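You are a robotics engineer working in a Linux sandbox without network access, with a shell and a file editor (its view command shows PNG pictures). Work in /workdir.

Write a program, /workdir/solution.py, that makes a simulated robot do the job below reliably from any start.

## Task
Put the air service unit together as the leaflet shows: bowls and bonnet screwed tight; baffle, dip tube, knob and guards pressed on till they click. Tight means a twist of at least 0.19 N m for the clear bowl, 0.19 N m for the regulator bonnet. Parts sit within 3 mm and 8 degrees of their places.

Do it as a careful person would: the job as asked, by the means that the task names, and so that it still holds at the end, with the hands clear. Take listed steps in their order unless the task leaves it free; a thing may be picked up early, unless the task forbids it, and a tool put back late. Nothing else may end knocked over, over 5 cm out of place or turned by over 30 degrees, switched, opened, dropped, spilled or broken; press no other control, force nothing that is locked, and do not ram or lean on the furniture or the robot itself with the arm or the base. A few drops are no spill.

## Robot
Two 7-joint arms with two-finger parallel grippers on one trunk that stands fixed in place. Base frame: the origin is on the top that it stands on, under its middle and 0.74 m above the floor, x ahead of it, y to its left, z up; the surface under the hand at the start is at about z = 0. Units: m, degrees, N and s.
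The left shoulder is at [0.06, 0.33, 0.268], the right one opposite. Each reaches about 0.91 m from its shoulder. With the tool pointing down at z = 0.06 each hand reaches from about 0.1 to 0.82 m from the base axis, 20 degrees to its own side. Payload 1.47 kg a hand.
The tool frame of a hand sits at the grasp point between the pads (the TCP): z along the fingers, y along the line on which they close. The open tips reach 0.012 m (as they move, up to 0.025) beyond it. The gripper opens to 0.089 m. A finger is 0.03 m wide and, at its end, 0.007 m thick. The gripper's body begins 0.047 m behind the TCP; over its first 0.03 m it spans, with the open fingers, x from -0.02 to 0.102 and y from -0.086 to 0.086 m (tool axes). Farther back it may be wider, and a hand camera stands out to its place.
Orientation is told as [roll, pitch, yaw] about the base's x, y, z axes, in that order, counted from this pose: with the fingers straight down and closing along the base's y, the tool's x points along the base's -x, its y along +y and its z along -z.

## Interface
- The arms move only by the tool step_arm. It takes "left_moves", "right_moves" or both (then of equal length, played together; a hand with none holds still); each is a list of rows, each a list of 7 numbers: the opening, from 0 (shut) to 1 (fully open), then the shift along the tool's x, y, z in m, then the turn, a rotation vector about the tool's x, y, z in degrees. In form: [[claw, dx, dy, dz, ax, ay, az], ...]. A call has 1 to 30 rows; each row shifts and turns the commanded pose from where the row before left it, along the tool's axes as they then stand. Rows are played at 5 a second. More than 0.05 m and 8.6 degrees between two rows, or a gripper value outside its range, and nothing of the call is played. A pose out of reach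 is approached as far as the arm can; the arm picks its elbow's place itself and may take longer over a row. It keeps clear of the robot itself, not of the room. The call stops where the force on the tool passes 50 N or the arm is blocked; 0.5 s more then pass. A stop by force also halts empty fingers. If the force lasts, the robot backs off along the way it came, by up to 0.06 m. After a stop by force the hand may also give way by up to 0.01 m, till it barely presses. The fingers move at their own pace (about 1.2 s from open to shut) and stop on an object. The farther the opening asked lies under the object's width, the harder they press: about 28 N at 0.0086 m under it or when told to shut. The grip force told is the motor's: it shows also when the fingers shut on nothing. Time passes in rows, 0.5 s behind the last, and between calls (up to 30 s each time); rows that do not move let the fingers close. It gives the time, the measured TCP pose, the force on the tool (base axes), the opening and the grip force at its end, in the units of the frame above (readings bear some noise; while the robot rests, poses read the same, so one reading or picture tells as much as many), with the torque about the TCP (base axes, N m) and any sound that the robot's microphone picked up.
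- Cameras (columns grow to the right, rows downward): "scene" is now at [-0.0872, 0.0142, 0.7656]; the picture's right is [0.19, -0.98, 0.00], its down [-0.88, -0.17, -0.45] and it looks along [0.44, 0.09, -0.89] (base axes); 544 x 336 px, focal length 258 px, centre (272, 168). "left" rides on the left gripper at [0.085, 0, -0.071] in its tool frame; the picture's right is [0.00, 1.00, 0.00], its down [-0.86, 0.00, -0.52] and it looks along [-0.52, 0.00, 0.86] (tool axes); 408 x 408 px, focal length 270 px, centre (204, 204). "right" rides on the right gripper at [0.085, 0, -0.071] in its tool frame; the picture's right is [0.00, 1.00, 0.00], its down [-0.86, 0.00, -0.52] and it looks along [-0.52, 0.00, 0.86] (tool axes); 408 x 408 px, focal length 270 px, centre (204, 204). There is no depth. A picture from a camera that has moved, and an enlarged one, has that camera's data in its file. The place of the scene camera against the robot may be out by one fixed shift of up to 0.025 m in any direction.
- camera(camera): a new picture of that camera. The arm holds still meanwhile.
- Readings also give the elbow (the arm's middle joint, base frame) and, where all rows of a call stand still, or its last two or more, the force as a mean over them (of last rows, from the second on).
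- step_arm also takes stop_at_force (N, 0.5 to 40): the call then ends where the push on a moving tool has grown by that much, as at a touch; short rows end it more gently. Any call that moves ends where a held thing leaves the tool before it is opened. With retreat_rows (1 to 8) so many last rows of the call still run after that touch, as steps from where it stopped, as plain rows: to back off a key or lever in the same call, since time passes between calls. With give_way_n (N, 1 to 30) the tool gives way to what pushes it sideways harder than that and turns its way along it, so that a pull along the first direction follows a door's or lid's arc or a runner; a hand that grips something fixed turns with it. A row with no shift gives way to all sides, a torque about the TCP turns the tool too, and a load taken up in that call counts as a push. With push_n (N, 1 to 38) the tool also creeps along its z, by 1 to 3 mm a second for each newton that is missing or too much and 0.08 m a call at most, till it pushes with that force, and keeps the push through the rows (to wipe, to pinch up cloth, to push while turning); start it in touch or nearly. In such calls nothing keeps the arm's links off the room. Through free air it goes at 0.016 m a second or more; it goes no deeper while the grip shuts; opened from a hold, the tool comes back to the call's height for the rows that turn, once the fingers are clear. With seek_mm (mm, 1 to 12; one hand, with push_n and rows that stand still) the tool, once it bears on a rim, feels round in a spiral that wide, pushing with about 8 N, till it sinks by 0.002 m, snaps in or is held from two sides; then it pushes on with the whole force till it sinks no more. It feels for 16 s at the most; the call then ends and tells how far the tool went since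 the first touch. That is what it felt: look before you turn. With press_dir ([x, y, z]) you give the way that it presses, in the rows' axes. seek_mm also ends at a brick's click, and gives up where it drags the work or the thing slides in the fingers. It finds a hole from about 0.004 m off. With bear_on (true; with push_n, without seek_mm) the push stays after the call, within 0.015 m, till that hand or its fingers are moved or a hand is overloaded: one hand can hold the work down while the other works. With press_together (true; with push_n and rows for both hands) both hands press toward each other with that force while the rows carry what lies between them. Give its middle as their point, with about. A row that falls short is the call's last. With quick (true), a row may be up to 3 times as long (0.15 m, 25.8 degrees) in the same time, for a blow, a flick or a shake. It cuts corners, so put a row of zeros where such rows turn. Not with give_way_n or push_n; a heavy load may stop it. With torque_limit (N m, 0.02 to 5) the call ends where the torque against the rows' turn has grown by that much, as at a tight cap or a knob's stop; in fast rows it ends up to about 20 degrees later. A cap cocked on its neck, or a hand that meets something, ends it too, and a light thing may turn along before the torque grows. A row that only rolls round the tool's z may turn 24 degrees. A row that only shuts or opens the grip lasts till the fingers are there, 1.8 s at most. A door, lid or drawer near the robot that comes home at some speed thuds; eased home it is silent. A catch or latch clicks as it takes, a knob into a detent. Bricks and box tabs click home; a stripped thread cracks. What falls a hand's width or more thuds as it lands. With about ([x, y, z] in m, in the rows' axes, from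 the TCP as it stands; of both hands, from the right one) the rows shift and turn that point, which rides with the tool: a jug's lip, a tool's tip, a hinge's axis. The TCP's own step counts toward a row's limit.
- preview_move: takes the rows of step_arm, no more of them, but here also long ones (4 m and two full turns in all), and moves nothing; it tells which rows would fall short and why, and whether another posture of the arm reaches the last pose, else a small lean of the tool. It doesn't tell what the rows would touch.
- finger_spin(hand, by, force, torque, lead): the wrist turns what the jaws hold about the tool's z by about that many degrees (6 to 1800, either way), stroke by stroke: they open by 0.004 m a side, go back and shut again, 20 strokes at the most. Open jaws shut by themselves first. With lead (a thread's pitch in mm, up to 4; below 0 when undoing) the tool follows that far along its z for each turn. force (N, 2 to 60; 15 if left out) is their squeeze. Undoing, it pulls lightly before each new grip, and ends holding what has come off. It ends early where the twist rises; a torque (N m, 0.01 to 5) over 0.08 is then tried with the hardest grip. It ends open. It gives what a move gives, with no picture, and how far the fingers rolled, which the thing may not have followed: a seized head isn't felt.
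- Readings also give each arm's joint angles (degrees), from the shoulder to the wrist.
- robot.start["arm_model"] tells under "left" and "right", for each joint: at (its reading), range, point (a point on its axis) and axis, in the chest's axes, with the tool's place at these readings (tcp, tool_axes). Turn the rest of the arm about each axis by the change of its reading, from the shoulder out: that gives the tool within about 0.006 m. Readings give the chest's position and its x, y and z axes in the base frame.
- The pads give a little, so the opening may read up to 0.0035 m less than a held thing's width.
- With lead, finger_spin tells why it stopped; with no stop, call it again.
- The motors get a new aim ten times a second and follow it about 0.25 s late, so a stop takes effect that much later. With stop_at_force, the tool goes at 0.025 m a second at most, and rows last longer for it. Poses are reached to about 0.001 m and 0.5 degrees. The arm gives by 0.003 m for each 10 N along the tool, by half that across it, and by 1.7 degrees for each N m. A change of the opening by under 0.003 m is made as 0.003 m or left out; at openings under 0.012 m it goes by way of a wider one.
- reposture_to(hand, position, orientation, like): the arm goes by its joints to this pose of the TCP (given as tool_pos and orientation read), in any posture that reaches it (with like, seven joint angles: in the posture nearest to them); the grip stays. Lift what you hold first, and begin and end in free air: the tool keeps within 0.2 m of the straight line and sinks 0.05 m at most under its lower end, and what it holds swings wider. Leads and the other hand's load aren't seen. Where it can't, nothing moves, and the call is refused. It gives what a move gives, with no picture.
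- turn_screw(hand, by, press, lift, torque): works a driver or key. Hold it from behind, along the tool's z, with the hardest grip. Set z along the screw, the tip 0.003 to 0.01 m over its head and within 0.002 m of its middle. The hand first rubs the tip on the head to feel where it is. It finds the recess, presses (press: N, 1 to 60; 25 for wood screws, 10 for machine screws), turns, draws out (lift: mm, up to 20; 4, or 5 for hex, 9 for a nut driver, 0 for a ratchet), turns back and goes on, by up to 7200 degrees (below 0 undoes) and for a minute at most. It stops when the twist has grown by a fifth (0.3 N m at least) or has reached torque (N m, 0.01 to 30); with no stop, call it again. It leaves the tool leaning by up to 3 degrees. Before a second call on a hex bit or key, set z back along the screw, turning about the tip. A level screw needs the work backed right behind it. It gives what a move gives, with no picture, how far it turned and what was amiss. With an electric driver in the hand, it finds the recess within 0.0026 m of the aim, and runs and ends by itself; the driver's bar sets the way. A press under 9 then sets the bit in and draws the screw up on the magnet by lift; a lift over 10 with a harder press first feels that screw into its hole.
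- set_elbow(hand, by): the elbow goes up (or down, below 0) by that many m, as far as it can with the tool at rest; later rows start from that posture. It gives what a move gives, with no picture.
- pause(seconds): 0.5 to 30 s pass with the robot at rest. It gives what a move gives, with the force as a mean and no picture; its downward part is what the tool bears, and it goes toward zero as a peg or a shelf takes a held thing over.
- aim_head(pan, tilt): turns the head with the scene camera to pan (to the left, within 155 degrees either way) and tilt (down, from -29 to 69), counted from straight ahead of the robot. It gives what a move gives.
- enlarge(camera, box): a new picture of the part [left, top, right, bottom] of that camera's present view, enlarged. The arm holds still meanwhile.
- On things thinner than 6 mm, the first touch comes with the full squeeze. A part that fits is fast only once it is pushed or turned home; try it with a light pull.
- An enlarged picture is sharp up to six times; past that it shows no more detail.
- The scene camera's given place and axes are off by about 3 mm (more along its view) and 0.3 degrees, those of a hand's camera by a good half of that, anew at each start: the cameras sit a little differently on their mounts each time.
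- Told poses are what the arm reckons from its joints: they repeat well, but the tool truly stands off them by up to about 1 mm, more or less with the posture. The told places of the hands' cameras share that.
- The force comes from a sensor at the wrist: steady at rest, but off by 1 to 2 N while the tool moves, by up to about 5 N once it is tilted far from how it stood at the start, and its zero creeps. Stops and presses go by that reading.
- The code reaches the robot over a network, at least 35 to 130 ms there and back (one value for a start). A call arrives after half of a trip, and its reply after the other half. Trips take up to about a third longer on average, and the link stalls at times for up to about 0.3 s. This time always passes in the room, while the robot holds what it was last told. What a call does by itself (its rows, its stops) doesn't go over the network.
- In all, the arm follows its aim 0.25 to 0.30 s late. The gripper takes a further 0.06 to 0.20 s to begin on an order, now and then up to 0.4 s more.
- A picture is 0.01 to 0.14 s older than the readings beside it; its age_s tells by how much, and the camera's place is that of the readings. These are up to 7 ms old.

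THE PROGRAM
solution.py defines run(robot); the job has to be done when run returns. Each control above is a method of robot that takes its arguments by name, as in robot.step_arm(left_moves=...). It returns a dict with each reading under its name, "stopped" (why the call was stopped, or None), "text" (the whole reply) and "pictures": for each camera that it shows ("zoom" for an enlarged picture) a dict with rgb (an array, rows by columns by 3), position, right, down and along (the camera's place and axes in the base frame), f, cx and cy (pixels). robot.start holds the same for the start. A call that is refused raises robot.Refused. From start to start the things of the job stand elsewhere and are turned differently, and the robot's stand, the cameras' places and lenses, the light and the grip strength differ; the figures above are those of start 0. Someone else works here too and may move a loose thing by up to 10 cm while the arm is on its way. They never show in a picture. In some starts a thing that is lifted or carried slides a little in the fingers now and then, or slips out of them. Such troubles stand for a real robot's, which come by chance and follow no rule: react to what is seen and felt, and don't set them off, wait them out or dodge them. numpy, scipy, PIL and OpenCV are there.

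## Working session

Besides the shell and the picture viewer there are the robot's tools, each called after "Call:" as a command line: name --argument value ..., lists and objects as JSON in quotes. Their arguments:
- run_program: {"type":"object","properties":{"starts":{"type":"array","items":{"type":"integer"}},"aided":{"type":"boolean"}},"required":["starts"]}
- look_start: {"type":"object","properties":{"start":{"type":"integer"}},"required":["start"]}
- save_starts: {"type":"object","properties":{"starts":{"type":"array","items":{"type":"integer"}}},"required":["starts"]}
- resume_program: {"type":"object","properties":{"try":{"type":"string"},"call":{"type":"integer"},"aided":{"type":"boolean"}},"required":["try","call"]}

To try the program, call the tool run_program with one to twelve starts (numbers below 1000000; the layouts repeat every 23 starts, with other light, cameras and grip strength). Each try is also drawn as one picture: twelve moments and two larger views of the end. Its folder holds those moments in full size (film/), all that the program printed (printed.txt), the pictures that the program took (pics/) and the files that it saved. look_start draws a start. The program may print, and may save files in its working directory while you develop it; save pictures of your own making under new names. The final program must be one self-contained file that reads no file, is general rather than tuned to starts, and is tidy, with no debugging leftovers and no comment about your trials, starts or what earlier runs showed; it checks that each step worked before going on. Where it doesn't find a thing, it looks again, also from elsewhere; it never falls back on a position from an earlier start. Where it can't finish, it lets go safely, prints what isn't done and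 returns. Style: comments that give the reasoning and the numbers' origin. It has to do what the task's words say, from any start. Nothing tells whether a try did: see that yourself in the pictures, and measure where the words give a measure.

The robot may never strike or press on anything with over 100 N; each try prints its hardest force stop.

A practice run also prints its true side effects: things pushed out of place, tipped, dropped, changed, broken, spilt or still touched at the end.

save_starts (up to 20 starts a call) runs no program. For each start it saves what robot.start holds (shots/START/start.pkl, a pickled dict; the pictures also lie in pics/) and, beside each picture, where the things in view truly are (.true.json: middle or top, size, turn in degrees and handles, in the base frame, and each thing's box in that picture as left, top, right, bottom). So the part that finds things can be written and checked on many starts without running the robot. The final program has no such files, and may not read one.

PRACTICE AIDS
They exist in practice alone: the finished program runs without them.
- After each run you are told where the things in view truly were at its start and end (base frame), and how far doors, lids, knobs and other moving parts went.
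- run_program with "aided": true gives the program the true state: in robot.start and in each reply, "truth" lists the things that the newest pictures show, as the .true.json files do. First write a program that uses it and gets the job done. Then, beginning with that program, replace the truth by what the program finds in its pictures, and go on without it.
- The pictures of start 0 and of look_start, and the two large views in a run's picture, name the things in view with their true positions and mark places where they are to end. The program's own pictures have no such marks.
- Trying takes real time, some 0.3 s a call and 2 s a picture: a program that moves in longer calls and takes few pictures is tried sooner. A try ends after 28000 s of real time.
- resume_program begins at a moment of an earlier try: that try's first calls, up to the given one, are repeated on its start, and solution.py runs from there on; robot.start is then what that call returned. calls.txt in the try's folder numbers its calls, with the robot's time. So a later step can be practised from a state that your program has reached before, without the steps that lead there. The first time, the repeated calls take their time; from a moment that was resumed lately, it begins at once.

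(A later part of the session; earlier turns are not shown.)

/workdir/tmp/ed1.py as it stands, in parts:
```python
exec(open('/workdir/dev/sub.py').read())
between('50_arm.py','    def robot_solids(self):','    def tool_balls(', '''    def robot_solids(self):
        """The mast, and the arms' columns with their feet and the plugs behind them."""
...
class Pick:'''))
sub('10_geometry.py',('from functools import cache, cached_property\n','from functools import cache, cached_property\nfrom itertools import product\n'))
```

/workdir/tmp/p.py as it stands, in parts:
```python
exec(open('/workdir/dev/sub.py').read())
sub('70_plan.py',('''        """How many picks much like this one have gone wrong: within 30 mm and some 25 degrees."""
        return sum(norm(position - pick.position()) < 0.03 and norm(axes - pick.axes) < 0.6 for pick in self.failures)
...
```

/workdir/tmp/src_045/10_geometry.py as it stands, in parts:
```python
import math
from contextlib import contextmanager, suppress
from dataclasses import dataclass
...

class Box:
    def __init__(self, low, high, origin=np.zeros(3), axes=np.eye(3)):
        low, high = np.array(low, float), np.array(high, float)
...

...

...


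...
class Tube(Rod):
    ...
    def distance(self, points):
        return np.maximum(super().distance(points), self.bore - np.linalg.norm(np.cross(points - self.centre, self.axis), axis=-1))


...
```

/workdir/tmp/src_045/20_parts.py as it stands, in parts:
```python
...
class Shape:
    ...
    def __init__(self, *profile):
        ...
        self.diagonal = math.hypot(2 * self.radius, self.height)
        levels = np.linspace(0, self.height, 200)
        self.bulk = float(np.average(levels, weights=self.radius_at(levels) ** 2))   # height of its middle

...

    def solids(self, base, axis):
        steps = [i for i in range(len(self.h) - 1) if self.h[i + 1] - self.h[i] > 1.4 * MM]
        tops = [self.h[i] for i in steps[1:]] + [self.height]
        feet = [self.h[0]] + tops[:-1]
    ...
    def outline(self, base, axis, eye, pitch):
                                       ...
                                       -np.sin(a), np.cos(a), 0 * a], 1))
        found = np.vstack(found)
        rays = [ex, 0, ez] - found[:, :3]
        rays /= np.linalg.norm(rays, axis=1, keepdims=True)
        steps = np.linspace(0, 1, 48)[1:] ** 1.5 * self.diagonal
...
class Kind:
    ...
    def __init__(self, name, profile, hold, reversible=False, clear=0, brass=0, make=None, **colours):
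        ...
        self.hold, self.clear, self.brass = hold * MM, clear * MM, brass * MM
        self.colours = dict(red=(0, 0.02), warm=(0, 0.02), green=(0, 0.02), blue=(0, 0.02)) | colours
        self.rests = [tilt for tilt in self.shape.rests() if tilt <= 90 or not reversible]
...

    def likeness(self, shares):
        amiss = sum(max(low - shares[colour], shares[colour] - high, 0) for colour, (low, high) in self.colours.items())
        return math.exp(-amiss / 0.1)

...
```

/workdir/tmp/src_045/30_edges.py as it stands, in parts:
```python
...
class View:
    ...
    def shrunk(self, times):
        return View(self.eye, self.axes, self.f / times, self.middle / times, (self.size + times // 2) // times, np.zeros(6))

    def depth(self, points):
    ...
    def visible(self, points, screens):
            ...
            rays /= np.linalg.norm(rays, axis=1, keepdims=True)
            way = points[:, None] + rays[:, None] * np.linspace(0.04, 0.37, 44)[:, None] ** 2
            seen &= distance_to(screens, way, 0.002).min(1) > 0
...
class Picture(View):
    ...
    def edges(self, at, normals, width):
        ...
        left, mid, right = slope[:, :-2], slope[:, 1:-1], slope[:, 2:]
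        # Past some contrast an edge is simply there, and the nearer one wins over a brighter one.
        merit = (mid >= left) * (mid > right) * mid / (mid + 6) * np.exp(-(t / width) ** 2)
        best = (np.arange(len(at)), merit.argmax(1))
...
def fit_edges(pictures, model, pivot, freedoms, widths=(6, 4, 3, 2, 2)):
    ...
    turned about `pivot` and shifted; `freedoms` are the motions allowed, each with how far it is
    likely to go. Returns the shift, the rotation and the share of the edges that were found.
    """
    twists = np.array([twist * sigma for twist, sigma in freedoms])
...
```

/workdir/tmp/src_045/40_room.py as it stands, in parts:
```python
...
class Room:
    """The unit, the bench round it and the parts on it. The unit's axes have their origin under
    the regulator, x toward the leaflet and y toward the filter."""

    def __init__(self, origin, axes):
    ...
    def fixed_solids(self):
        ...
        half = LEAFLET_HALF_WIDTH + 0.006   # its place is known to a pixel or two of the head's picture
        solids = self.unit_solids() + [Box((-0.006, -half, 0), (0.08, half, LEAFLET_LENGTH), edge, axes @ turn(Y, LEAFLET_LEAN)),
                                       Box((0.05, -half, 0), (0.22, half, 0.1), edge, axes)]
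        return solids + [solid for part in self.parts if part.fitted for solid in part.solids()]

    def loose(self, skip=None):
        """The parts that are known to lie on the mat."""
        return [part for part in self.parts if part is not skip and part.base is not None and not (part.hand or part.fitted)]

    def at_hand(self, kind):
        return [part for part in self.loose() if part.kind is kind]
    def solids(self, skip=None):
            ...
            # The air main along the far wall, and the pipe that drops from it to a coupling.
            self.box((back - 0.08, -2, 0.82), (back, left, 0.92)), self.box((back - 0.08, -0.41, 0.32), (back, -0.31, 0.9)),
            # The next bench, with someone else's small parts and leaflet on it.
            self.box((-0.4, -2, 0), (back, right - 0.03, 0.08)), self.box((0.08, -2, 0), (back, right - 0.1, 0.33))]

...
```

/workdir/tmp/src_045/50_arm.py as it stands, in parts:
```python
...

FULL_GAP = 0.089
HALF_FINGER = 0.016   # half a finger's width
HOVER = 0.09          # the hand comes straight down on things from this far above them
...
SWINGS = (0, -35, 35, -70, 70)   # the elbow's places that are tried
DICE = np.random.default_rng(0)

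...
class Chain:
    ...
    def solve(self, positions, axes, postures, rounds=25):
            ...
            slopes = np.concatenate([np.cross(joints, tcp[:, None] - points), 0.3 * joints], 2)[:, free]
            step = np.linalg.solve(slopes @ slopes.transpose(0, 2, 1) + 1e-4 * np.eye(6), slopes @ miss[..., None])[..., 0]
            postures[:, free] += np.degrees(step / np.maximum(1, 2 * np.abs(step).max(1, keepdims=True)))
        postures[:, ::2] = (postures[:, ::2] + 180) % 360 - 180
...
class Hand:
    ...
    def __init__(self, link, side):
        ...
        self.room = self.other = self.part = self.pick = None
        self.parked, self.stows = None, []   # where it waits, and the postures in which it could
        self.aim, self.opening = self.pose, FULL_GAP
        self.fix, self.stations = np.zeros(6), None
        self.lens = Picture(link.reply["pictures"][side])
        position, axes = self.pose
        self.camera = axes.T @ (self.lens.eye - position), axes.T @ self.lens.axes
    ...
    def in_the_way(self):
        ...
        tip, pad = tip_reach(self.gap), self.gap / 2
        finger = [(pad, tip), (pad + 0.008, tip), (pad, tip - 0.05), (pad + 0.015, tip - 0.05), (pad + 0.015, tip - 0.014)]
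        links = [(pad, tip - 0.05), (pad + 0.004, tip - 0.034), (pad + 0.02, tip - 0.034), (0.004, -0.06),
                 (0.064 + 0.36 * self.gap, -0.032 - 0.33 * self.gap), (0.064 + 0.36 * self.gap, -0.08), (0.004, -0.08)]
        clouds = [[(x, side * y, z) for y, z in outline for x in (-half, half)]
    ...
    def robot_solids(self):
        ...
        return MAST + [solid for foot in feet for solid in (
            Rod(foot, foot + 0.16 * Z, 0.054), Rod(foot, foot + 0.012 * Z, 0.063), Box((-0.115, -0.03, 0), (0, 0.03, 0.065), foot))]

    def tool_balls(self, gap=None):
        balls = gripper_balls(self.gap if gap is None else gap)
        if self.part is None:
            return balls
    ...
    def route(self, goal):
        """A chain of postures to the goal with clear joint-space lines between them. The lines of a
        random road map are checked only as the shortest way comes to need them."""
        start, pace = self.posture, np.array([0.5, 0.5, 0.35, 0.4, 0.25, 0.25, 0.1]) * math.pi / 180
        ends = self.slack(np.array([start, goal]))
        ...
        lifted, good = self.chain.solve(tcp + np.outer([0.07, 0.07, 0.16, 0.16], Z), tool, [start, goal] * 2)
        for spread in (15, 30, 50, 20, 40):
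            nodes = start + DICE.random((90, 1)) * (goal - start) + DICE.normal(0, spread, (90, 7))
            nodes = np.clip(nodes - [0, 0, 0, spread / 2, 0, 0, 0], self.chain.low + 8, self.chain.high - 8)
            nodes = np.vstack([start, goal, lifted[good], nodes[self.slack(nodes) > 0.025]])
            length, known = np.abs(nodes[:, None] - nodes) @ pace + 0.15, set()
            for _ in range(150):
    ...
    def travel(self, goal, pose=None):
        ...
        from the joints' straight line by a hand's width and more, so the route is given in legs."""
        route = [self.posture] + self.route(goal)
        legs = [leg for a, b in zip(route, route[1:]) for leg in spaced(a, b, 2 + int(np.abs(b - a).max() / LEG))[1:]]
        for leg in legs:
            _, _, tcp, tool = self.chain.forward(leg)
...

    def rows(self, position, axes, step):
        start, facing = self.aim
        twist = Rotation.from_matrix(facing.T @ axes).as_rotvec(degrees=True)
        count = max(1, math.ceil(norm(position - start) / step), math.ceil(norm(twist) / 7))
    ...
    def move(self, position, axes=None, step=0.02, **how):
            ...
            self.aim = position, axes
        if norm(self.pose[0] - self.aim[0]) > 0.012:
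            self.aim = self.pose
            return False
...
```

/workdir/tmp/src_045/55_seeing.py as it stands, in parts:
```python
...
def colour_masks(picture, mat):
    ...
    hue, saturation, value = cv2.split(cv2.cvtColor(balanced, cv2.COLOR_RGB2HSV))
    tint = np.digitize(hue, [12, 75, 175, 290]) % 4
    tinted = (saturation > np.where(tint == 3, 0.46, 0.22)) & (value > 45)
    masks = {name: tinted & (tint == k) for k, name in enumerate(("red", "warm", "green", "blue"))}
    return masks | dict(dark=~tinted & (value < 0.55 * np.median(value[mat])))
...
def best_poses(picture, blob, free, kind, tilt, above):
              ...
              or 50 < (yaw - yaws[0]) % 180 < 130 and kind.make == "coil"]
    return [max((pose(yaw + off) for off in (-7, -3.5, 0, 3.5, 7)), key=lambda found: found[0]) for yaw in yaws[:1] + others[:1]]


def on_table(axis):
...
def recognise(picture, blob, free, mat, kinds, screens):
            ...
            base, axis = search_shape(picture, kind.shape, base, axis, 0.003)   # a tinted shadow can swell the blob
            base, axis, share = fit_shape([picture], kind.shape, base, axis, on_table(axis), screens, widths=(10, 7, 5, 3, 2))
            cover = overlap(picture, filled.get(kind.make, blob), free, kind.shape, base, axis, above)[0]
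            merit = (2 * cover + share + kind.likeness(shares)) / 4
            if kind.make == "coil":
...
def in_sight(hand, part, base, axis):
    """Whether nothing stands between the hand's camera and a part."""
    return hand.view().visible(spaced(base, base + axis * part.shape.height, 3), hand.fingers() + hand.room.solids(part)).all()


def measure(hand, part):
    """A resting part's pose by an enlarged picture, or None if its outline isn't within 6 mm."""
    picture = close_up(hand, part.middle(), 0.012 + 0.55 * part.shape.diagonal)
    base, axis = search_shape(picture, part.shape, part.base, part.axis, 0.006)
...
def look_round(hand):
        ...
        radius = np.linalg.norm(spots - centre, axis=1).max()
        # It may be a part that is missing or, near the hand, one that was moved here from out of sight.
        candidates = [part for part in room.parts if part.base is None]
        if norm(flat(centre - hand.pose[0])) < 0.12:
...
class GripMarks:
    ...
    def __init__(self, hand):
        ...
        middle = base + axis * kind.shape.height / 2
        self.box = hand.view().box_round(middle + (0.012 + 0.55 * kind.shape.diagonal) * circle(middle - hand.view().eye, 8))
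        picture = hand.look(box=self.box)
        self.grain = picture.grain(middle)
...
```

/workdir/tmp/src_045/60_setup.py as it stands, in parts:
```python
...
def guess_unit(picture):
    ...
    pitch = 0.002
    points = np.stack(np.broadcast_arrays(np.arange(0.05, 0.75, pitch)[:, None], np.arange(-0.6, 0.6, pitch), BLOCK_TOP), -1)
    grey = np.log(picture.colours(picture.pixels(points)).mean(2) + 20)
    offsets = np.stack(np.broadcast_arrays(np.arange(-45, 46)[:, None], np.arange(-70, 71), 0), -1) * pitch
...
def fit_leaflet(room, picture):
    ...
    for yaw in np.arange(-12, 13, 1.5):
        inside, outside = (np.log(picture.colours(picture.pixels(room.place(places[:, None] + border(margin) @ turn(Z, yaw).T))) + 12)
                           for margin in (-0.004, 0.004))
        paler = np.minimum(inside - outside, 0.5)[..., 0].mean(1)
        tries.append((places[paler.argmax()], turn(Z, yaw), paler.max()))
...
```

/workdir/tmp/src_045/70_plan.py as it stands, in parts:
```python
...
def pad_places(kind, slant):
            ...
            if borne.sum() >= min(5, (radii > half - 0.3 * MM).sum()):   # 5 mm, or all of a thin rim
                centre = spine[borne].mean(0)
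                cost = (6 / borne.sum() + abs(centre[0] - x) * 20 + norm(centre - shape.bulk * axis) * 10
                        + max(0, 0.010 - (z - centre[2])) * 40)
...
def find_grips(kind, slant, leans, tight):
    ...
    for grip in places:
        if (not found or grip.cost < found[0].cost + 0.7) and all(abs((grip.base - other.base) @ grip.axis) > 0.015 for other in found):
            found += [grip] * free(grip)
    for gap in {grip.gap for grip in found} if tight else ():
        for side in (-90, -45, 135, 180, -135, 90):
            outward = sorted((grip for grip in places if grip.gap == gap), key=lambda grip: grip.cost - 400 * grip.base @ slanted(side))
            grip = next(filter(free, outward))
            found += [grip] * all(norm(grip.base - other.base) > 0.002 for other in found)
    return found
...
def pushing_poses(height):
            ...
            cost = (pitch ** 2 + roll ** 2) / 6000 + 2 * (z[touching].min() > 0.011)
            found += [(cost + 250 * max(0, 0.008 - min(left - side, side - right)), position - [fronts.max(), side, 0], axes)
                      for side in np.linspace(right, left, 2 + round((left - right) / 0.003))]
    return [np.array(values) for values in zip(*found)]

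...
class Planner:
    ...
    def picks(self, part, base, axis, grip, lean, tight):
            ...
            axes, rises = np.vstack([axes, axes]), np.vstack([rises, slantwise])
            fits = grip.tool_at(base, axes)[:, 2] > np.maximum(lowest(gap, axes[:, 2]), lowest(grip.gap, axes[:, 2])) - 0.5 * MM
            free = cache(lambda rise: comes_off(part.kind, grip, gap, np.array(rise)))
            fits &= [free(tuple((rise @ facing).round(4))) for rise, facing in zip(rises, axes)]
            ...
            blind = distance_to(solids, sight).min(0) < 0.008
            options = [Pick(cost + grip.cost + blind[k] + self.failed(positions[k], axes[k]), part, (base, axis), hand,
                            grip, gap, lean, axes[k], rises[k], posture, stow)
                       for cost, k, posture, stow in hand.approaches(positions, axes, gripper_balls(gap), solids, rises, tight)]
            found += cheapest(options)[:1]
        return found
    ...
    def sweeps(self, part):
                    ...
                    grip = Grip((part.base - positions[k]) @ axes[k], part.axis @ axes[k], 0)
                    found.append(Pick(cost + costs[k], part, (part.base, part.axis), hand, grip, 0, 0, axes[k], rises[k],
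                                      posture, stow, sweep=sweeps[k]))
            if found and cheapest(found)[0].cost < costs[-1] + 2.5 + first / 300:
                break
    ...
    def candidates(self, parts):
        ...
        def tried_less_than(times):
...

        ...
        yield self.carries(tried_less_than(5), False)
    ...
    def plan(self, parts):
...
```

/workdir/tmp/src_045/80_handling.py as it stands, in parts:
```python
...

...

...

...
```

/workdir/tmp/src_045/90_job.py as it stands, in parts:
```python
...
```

```bash
cd /workdir; cat > tmp/tidy1.py <<'E'
exec(open('/workdir/dev/sub.py').read())
sub('10_geometry.py',
("import math\n", '''"""Puts the air service unit together: fifteen parts on its filter, oiler and regulator, in the
leaflet's order.

The head camera finds the unit, and each hand camera is then set right on the unit's three bosses.
The parts are turned shapes that stand or lie on a blue mat. They are told apart by outline and
colour, and measured by fitting that outline to the edges in enlarged pictures. One that lies is
first stood up with a leaning hand. Each is then taken from straight above, lowered onto its station
by feel, pressed till it clicks or screwed till the twist is reached, and looked at in its seat.
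A part that has been moved, has slid in the fingers or has fallen is looked for and taken anew.

Lengths are in m and angles in degrees unless a comment says otherwise, and poses are in the base
frame. The only things known beforehand are sizes: those of the parts, of the unit and its bench,
and of the robot, from its description or measured in its cameras' pictures.

Where there is a choice of grips, spots or postures, each gets a cost and the cheapest is taken.
The weights are set so that 1 is a drawback worth avoiding, such as a blocked view or a gap that is
8 mm narrower than wished, and a tenth of that only settles a tie.
"""
import math
'''),
("""class Box:
    def __init__""", '''# A solid tells the distance of points from it (below 0 inside), and gives points that fill its hull.

class Box:
    def __init__'''),
("""        return np.maximum(super().distance(points), self.bore - np.linalg.norm(np.cross(points - self.centre, self.axis), axis=-1))
""", """        off_axis = np.linalg.norm(np.cross(points - self.centre, self.axis), axis=-1)
        return np.maximum(super().distance(points), self.bore - off_axis)
"""))

sub('20_parts.py',
("""    def solids(self, base, axis):
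        steps""", '''    def solids(self, base, axis):
        """A stack of rods round it; chamfers (under 1.4 mm) are taken into their neighbours."""
        steps'''),
("""        found = np.vstack(found)
        rays""", """        found = np.vstack(found)
        # A point is hidden if its ray to the eye passes through the part.
        rays"""),
("""    def likeness(self, shares):
""", '''    def likeness(self, shares):
        """1 if the colours' shares are within its bounds, and a third of that for each tenth outside."""
'''),
("""        self.colours = dict(red""", """        # A colour that isn't named may show in 2 % of the pixels, as fringes along edges.
        self.colours = dict(red"""))

sub('30_edges.py',
("""        return View(self.eye, self.axes, self.f / times, self.middle / times, (self.size + times // 2) // times, np.zeros(6))
""", """        size = (self.size + times // 2) // times
        return View(self.eye, self.axes, self.f / times, self.middle / times, size, np.zeros(6))
"""),
("""            way = points[:, None] + rays""", """            # The rays are followed from 2 to 140 mm, in steps that are finest close to the points.
            way = points[:, None] + rays"""),
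("""        # Past some contrast an edge is simply there, and the nearer one wins over a brighter one.
""", """        # Past 6 levels a pixel, well over the cameras' grain, an edge is simply there, and the
        # nearer one wins over a brighter one. A parabola through its crest then places it.
"""),
("""        \"\"\"The shift in pixels, up to `reach`, that lays these edges best on the picture's.\"\"\"""",
 """        \"\"\"The shift in pixels, up to `reach`, that lays these edges best on the picture's, and its merit.\"\"\""""),
("""    likely to go. Returns the shift, the rotation and the share of the edges that were found.
""", """    likely to go. Each round looks for edges within the next of the `widths` (pixels) and takes a
    least-squares step in which faint and far edges count less. Returns the shift, the rotation
    and the share of the edges that were found.
"""))

sub('40_room.py',
("""        solids = self.unit_solids() + [Box((-0.006, -half, 0), (0.08, half, LEAFLET_LENGTH), edge, axes @ turn(Y, LEAFLET_LEAN)),
                                       Box((0.05, -half, 0), (0.22, half, 0.1), edge, axes)]
        return solids + [solid for part in self.parts if part.fitted for solid in part.solids()]
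""", """        leaflet = [Box((-0.006, -half, 0), (0.08, half, LEAFLET_LENGTH), edge, axes @ turn(Y, LEAFLET_LEAN)),
                   Box((0.05, -half, 0), (0.22, half, 0.1), edge, axes)]
        return self.unit_solids() + leaflet + [solid for part in self.parts if part.fitted for solid in part.solids()]
"""),
("""        return [part for part in self.parts if part is not skip and part.base is not None and not (part.hand or part.fitted)]
""", """        return [part for part in self.parts
                if part is not skip and part.base is not None and not (part.hand or part.fitted)]
"""),
("""            self.box((back - 0.08, -2, 0.82), (back, left, 0.92)), self.box((back - 0.08, -0.41, 0.32), (back, -0.31, 0.9)),
""", """            self.box((back - 0.08, -2, 0.82), (back, left, 0.92)),
            self.box((back - 0.08, -0.41, 0.32), (back, -0.31, 0.9)),
"""),
("""    \"\"\"The unit, the bench round it and the parts on it. The unit's axes have their origin under
    the regulator, x toward the leaflet and y toward the filter.\"\"\"""",
"""    \"\"\"The unit, the bench round it and the parts on it. The unit's axes have their origin under
    the regulator, x toward the leaflet and y toward the filter. The unit is fixed in the middle
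    of its bench, so the mat's edges and the walls follow from where it is found.\"\"\""""))

sub('50_arm.py',
("""FULL_GAP = 0.089
""", """FULL_GAP = 0.089      # of the open gripper
"""),
("""DICE = np.random""", """DICE = np.random"""),
("""            step = np.linalg.solve(slopes @ slopes.transpose(0, 2, 1) + 1e-4 * np.eye(6), slopes @ miss[..., None])[..., 0]
""", """            damped = slopes @ slopes.transpose(0, 2, 1) + 1e-4 * np.eye(6)
            step = np.linalg.solve(damped, slopes @ miss[..., None])[..., 0]
"""),
("""        \"\"\"Damped Newton steps to these tool poses. The third joint, which swings the elbow, is kept.\"\"\"""",
"""        \"\"\"Damped Newton steps to these tool poses, with a turn weighed as at the hand's length of
        0.3 m. The third joint, which swings the elbow, is kept. Also tells which postures reach
        their pose within 0.5 mm and stay 6 degrees off the joints' ends.\"\"\""""),
("""        finger = [(pad, tip), (pad + 0.008, tip), (pad, tip - 0.05), (pad + 0.015, tip - 0.05), (pad + 0.015, tip - 0.014)]
""", """        finger = [(pad, tip), (pad + 0.008, tip), (pad, tip - 0.05),
                  (pad + 0.015, tip - 0.05), (pad + 0.015, tip - 0.014)]
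"""),
("""            Rod(foot, foot + 0.16 * Z, 0.054), Rod(foot, foot + 0.012 * Z, 0.063), Box((-0.115, -0.03, 0), (0, 0.03, 0.065), foot))]
""", """            Rod(foot, foot + 0.16 * Z, 0.054), Rod(foot, foot + 0.012 * Z, 0.063),
            Box((-0.115, -0.03, 0), (0, 0.03, 0.065), foot))]
"""),
("""        self.parked, self.stows = None, []   # where it waits, and the postures in which it could
        self.aim, self.opening = self.pose, FULL_GAP
        self.fix, self.stations = np.zeros(6), None
""", """        self.parked, self.stows = None, []   # where it waits, and the postures in which it could
        self.trail = []                      # the last postures that it came by
        self.aim, self.opening = self.pose, FULL_GAP
        self.fix, self.stations = np.zeros(6), None   # its camera's mounting error; where it sees the stations
"""),
("""        random road map are checked only as the shortest way comes to need them.\"\"\"
        start, pace""", """        random road map are checked only as the shortest way comes to need them; the map also has
        the way that the arm came. A line keeps 20 mm of slack, less only close to ends that have less.\"\"\"
        # The pace is how far each joint moves the hand, in m a degree.
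        start, pace"""),
("""        for spread in (15, 30, 50, 20, 40):
""", """        for spread in (15, 30, 50, 20, 40):
"""),
("""            nodes = np.vstack([start, goal, lifted[good], nodes[self.slack(nodes) > 0.025]])
""", """            nodes = np.vstack([start, goal, lifted[good], *self.trail, nodes[self.slack(nodes) > 0.025]])
"""),
("""        route = [self.posture] + self.route(goal)
""", """        route = [self.posture] + self.route(goal)
        self.trail = (self.trail + route[1:])[-10:]
"""),
("""    def rows(self, position, axes, step):
""", '''    def rows(self, position, axes, step):
        """The rows for a straight move from the aim; they turn by 7 degrees at most, of the 8.6 allowed."""
'''),
("""        if norm(self.pose[0] - self.aim[0]) > 0.012:
""", """        if norm(self.pose[0] - self.aim[0]) > 0.012:   # more than the arm gives at 38 N: it fell short
"""),
("""    def tool_balls(self, gap=None):
""", '''    def tool_balls(self, gap=None):
        """The balls of the gripper and of what it holds."""
'''))

sub('55_seeing.py',
("""    return [max((pose(yaw + off) for off in (-7, -3.5, 0, 3.5, 7)), key=lambda found: found[0]) for yaw in yaws[:1] + others[:1]]
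""", """    return [max((pose(yaw + off) for off in (-7, -3.5, 0, 3.5, 7)), key=lambda found: found[0])
            for yaw in yaws[:1] + others[:1]]
"""),
("""            base, axis, share = fit_shape([picture], kind.shape, base, axis, on_table(axis), screens, widths=(10, 7, 5, 3, 2))
""", """            base, axis, share = fit_shape([picture], kind.shape, base, axis, on_table(axis), screens,
                                          widths=(10, 7, 5, 3, 2))
"""),
("""    An outline often fits more than one pose, so those that parts are put out in get a lead.\"\"\"""",
"""    A merit is 1 for a perfect fit of area, edges and colours. An outline often fits more than one
    pose, so small parts get a lead for standing, and a pose that the details belie loses 0.15.\"\"\""""),
("""    return hand.view().visible(spaced(base, base + axis * part.shape.height, 3), hand.fingers() + hand.room.solids(part)).all()
""", """    spine = spaced(base, base + axis * part.shape.height, 3)
    return hand.view().visible(spine, hand.fingers() + hand.room.solids(part)).all()
"""),
("""        self.box = hand.view().box_round(middle + (0.012 + 0.55 * kind.shape.diagonal) * circle(middle - hand.view().eye, 8))
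""", """        self.box = hand.view().box_round(middle + kind.shape.framed * circle(middle - hand.view().eye, 8))
"""),
("close_up(hand, part.middle(), 0.012 + 0.55 * part.shape.diagonal)", "close_up(hand, part.middle(), part.shape.framed)"),
("""    tint = np.digitize(hue, [12, 75, 175, 290]) % 4
""", """    tint = np.digitize(hue, [12, 75, 175, 290]) % 4
    # Steel and clear parts take on some of the mat's blue, so it takes more to count as blue.
"""),
("""    \"\"\"Whether the part's outline is filled and has mat round it.\"\"\"""",
 """    \"\"\"Whether the part's outline is filled and has mat round it, from 3 mm out for the pose's error.\"\"\""""),
("""        # It may be a part that is missing or, near the hand, one that was moved here from out of sight.
""", """        # It may be a part that is missing or, near the hand, one that someone has moved here (by
        # up to 0.1 m) from out of sight.
"""),
("""        \"\"\"Whether most of the edges are gone, or are found better 1.5 to 8 mm up or down.\"\"\"""",
 """        \"\"\"Whether most of the edges are gone, or are found better 1.5 to 8 mm up or down. Less than
        that is taken up by the seats' chamfers.\"\"\""""))
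sub('20_parts.py',
("""        levels = np.linspace(0, self.height, 200)
""", """        self.framed = 0.012 + 0.55 * self.diagonal   # the radius of a picture that shows it with a border
        levels = np.linspace(0, self.height, 200)
"""))

sub('60_setup.py',
("""    points = np.stack(np.broadcast_arrays(np.arange(0.05, 0.75, pitch)[:, None], np.arange(-0.6, 0.6, pitch), BLOCK_TOP), -1)
""", """    ahead, across = np.arange(0.05, 0.75, pitch), np.arange(-0.6, 0.6, pitch)   # all that the arms reach
    points = np.stack(np.broadcast_arrays(ahead[:, None], across, BLOCK_TOP), -1)
"""),
("""        inside, outside = (np.log(picture.colours(picture.pixels(room.place(places[:, None] + border(margin) @ turn(Z, yaw).T))) + 12)
                           for margin in (-0.004, 0.004))
""", """        lines = (room.place(places[:, None] + border(margin) @ turn(Z, yaw).T) for margin in (-0.004, 0.004))
        inside, outside = (np.log(picture.colours(picture.pixels(line)) + 12) for line in lines)
"""),
("""    stations. The priors are the told accuracy (2 mm, 0.2 degrees) and a table at z = 0.\"\"\"""",
"""    stations. The priors are the told accuracy (2 mm, 0.2 degrees) and a table at z = 0; a sighting
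    is good to a pixel or two, 0.25 mm. Returns the error and the worst miss that is left.\"\"\""""))

sub('70_plan.py',
("""        if (not found or grip.cost < found[0].cost + 0.7) and all(abs((grip.base - other.base) @ grip.axis) > 0.015 for other in found):
""", """        apart = all(abs((grip.base - other.base) @ grip.axis) > 0.015 for other in found)
        if apart and (not found or grip.cost < found[0].cost + 0.7):
"""),
("""            outward = sorted((grip for grip in places if grip.gap == gap), key=lambda grip: grip.cost - 400 * grip.base @ slanted(side))
""", """            outward = sorted((grip for grip in places if grip.gap == gap),
                             key=lambda grip: grip.cost - 400 * grip.base @ slanted(side))
"""),
("""            found += [(cost + 250 * max(0, 0.008 - min(left - side, side - right)), position - [fronts.max(), side, 0], axes)
                      for side in np.linspace(right, left, 2 + round((left - right) / 0.003))]
""", """            for side in np.linspace(right, left, 2 + round((left - right) / 0.003)):
                near_edge = max(0, 0.008 - min(left - side, side - right))
                found.append((cost + 250 * near_edge, position - [fronts.max(), side, 0], axes))
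"""),
("""            fits = grip.tool_at(base, axes)[:, 2] > np.maximum(lowest(gap, axes[:, 2]), lowest(grip.gap, axes[:, 2])) - 0.5 * MM
""", """            needed = np.maximum(lowest(gap, axes[:, 2]), lowest(grip.gap, axes[:, 2]))
            fits = grip.tool_at(base, axes)[:, 2] > needed - 0.5 * MM
"""),
("""            options = [Pick(cost + grip.cost + blind[k] + self.failed(positions[k], axes[k]), part, (base, axis), hand,
                            grip, gap, lean, axes[k], rises[k], posture, stow)
                       for cost, k, posture, stow in hand.approaches(positions, axes, gripper_balls(gap), solids, rises, tight)]
""", """            ways = hand.approaches(positions, axes, gripper_balls(gap), solids, rises, tight)
            options = [Pick(cost + grip.cost + blind[k] + self.failed(positions[k], axes[k]), part, (base, axis), hand,
                            grip, gap, lean, axes[k], rises[k], posture, stow) for cost, k, posture, stow in ways]
"""),
("""                    found.append(Pick(cost + costs[k], part, (part.base, part.axis), hand, grip, 0, 0, axes[k], rises[k],
                                      posture, stow, sweep=sweeps[k]))
""", """                    found.append(Pick(cost + costs[k], part, (part.base, part.axis), hand, grip, 0, 0, axes[k],
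                                      rises[k], posture, stow, sweep=sweeps[k]))
"""),
("""            return [part for part in parts if sum(norm(pick.end[0] - part.base) < 0.02 for pick in self.failures) < times]
""", """            return [part for part in parts
                    if sum(norm(pick.end[0] - part.base) < 0.02 for pick in self.failures) < times]
"""),
("""                if pick.lean_down is None or self.put_down(pick.part, pick.hand, pick.grip, pick.lean_down, pick.end[0]):
                    return pick
""", """                if (pick.lean_down is None
                        or self.put_down(pick.part, pick.hand, pick.grip, pick.lean_down, pick.end[0])):
                    return pick
"""),
("""        \"\"\"Ways to push the part into the open, and rather toward the unit than away from it.\"\"\"""",
"""        \"\"\"Ways to push the part into the open, by up to 0.24 m, and rather toward the unit than away
        from it. A way is open as far as the part gets no closer to anything than 4 mm, or than it is now.\"\"\""""),
("""                centre = spine[borne].mean(0)
""", """                # Surest is a long bearing in the pads' middle, near the part's middle, 10 mm from the tips.
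                centre = spine[borne].mean(0)
"""))

sub('80_handling.py',
("""        spots = [(0.1, -0.38), (0.1, 0.38), (0.1, 0), (-0.15, 0), (-0.2, -0.2), (-0.2, 0.2), (-0.2, -0.47), (-0.2, 0.47)]
""", """        # In the unit's axes; views from 0.4 m off on these spots cover the mat between them.
        spots = [(0.1, -0.38), (0.1, 0.38), (0.1, 0), (-0.15, 0),
                 (-0.2, -0.2), (-0.2, 0.2), (-0.2, -0.47), (-0.2, 0.47)]
"""),
("""        hand.travel_to_any(self.planner.put_down(part, hand, part.grip, hand.pick.lean_down, hand.pose[0], HOVER + extra / 2))
""", """        hover = HOVER + extra / 2
        hand.travel_to_any(self.planner.put_down(part, hand, part.grip, hand.pick.lean_down, hand.pose[0], hover))
"""),
("position = hand.aim[0] - (HOVER + extra / 2) * Z", "position = hand.aim[0] - hover * Z"),
("""    def look_down_on(self, spot, yaw):
""", '''    def look_down_on(self, spot, yaw):
        """Look round with the camera 0.4 m from this spot, and on its side toward about this heading."""
'''),
("""    def take(self, pick):
""", '''    def take(self, pick):
        """Carry out a pick, after a fresh look from above it: the part may have been moved meanwhile."""
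'''))

sub('90_job.py',
("""        beside = [solid for solid in self.room.solids() if norm(flat(solid.centre - rest)) > 0.02 and solid.reach < 0.1 or solid.reach > 0.2]
""", """        # The fingers are meant to come close to this station's own stack and to the unit's body.
        beside = [solid for solid in self.room.solids()
                  if norm(flat(solid.centre - rest)) > 0.02 and solid.reach < 0.1 or solid.reach > 0.2]
"""),
("""        reply = self.link.call("finger_spin", hand=hand.side, by=degrees, lead=math.copysign(PITCH, degrees), force=20, **how)
""", '''        """Turn the part along its thread; tells how far the fingers rolled, and whether the twist stopped them."""
        lead = math.copysign(PITCH, degrees)
        reply = self.link.call("finger_spin", hand=hand.side, by=degrees, lead=lead, force=20, **how)
'''),
("""        if not hand.feel(grip.tool_at(self.seat(hand, step, max(0, step.rest - PITCH * part.turned / 360)), hand.aim[1])):
""", """        foot = self.seat(hand, step, max(0, step.rest - PITCH * part.turned / 360))
        if not hand.feel(grip.tool_at(foot, hand.aim[1])):
"""),
("0.012 + 0.55 * shape.diagonal)", "shape.framed)"))
E
python3 tmp/tidy1.py && ./build.sh final && awk 'length>120{print FNR": "length}' solution.py
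```

```text
2320 solution.py
```

```bash
cd /workdir; python3 - <<'E'
exec(open('/workdir/dev/sub.py').read())
sub('55_seeing.py',("# Steel and clear parts take on some of the mat's blue, so it takes more to count as blue.","# The mat's own pale blue shows in steel and through clear parts, so it takes more to count as blue."))
sub('60_setup.py',("   # all that the arms reach","   # as far as the arms reach"))
sub('90_job.py',("""    except (Stuck, Trouble, ValueError) as trouble:
        print(f"Stopped: {trouble}. Not done:", ", ".join(f"{step.kind.name} on the {step.station}" for step in to_do))
    else:
        print("The unit is put together.")
    finally:
        fitter.withdraw()""","""    except Exception as trouble:   # whatever it is, the hands still have to let go and come clear
        print(f"Stopped: {trouble}. Not done:", ", ".join(f"{step.kind.name} on the {step.station}" for step in to_do))
    else:
        print("The unit is put together.")
    fitter.withdraw()"""))
sub('80_handling.py',("""                self.park(hand)
            except Trouble:
                self.take_stock()""","""                self.park(hand)
            except (Trouble, ValueError):
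                self.take_stock()"""))
E
./build.sh final; grep -n "log(\|truth\|keep(" solution.py | grep -v "np.log" | head; python3 - <<'E'
import ast
def fs(src):
    t=ast.parse(src); out={}
    for c in ast.walk(t):
        if isinstance(c,(ast.FunctionDef,ast.ClassDef,ast.Module)) and c.body and isinstance(c.body[0],ast.Expr) and isinstance(getattr(c.body[0],'value',None),ast.Constant): c.body=c.body[1:] or [ast.Pass()]
    for n in t.body:
        if isinstance(n,ast.FunctionDef): out[n.name]=ast.dump(n)
        elif isinstance(n,ast.ClassDef):
            for m in n.body:
                if isinstance(m,ast.FunctionDef): out[n.name+'.'+m.name]=ast.dump(m)
    return out
import glob
a=fs(''.join(open(f).read() for f in sorted(glob.glob('/workdir/tmp/src_042/*.py')))); b=fs(''.join(open(f).read() for f in sorted(glob.glob('/workdir/src/*.py'))))
print([k for k in b if a.get(k)!=b[k]])
E
./build.sh dev/log.py; timeout 500 python3 dev/t_plan.py 3 2>&1 | tail -20 | cut -c1-200; ./build.sh final
```

```text
2319 solution.py
['Tube.distance', 'Shape.__init__', 'View.shrunk', 'Room.fixed_solids', 'Chain.solve', 'Hand.__init__', 'Hand.route', 'Hand.travel', 'in_sight', 'measure', 'GripMarks.__init__', 'guess_unit', 'fit_leaflet', 'find_grips', 'pushing_poses', 'Planner.picks', 'Handler.put_down', 'Handler.withdraw', 'Fitter.seen_on_station', 'Fitter.spin', 'Fitter.screw', 'run']
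2446 solution.py
3 filtere:R0.8(-15>-15)R0.5 bonnet:R0.9(-30>-30)R1.5(-30>69)R0.5 bowl:L0.6(-15>-15)R1.1(-30>60)R0.1 67s
2319 solution.py
```

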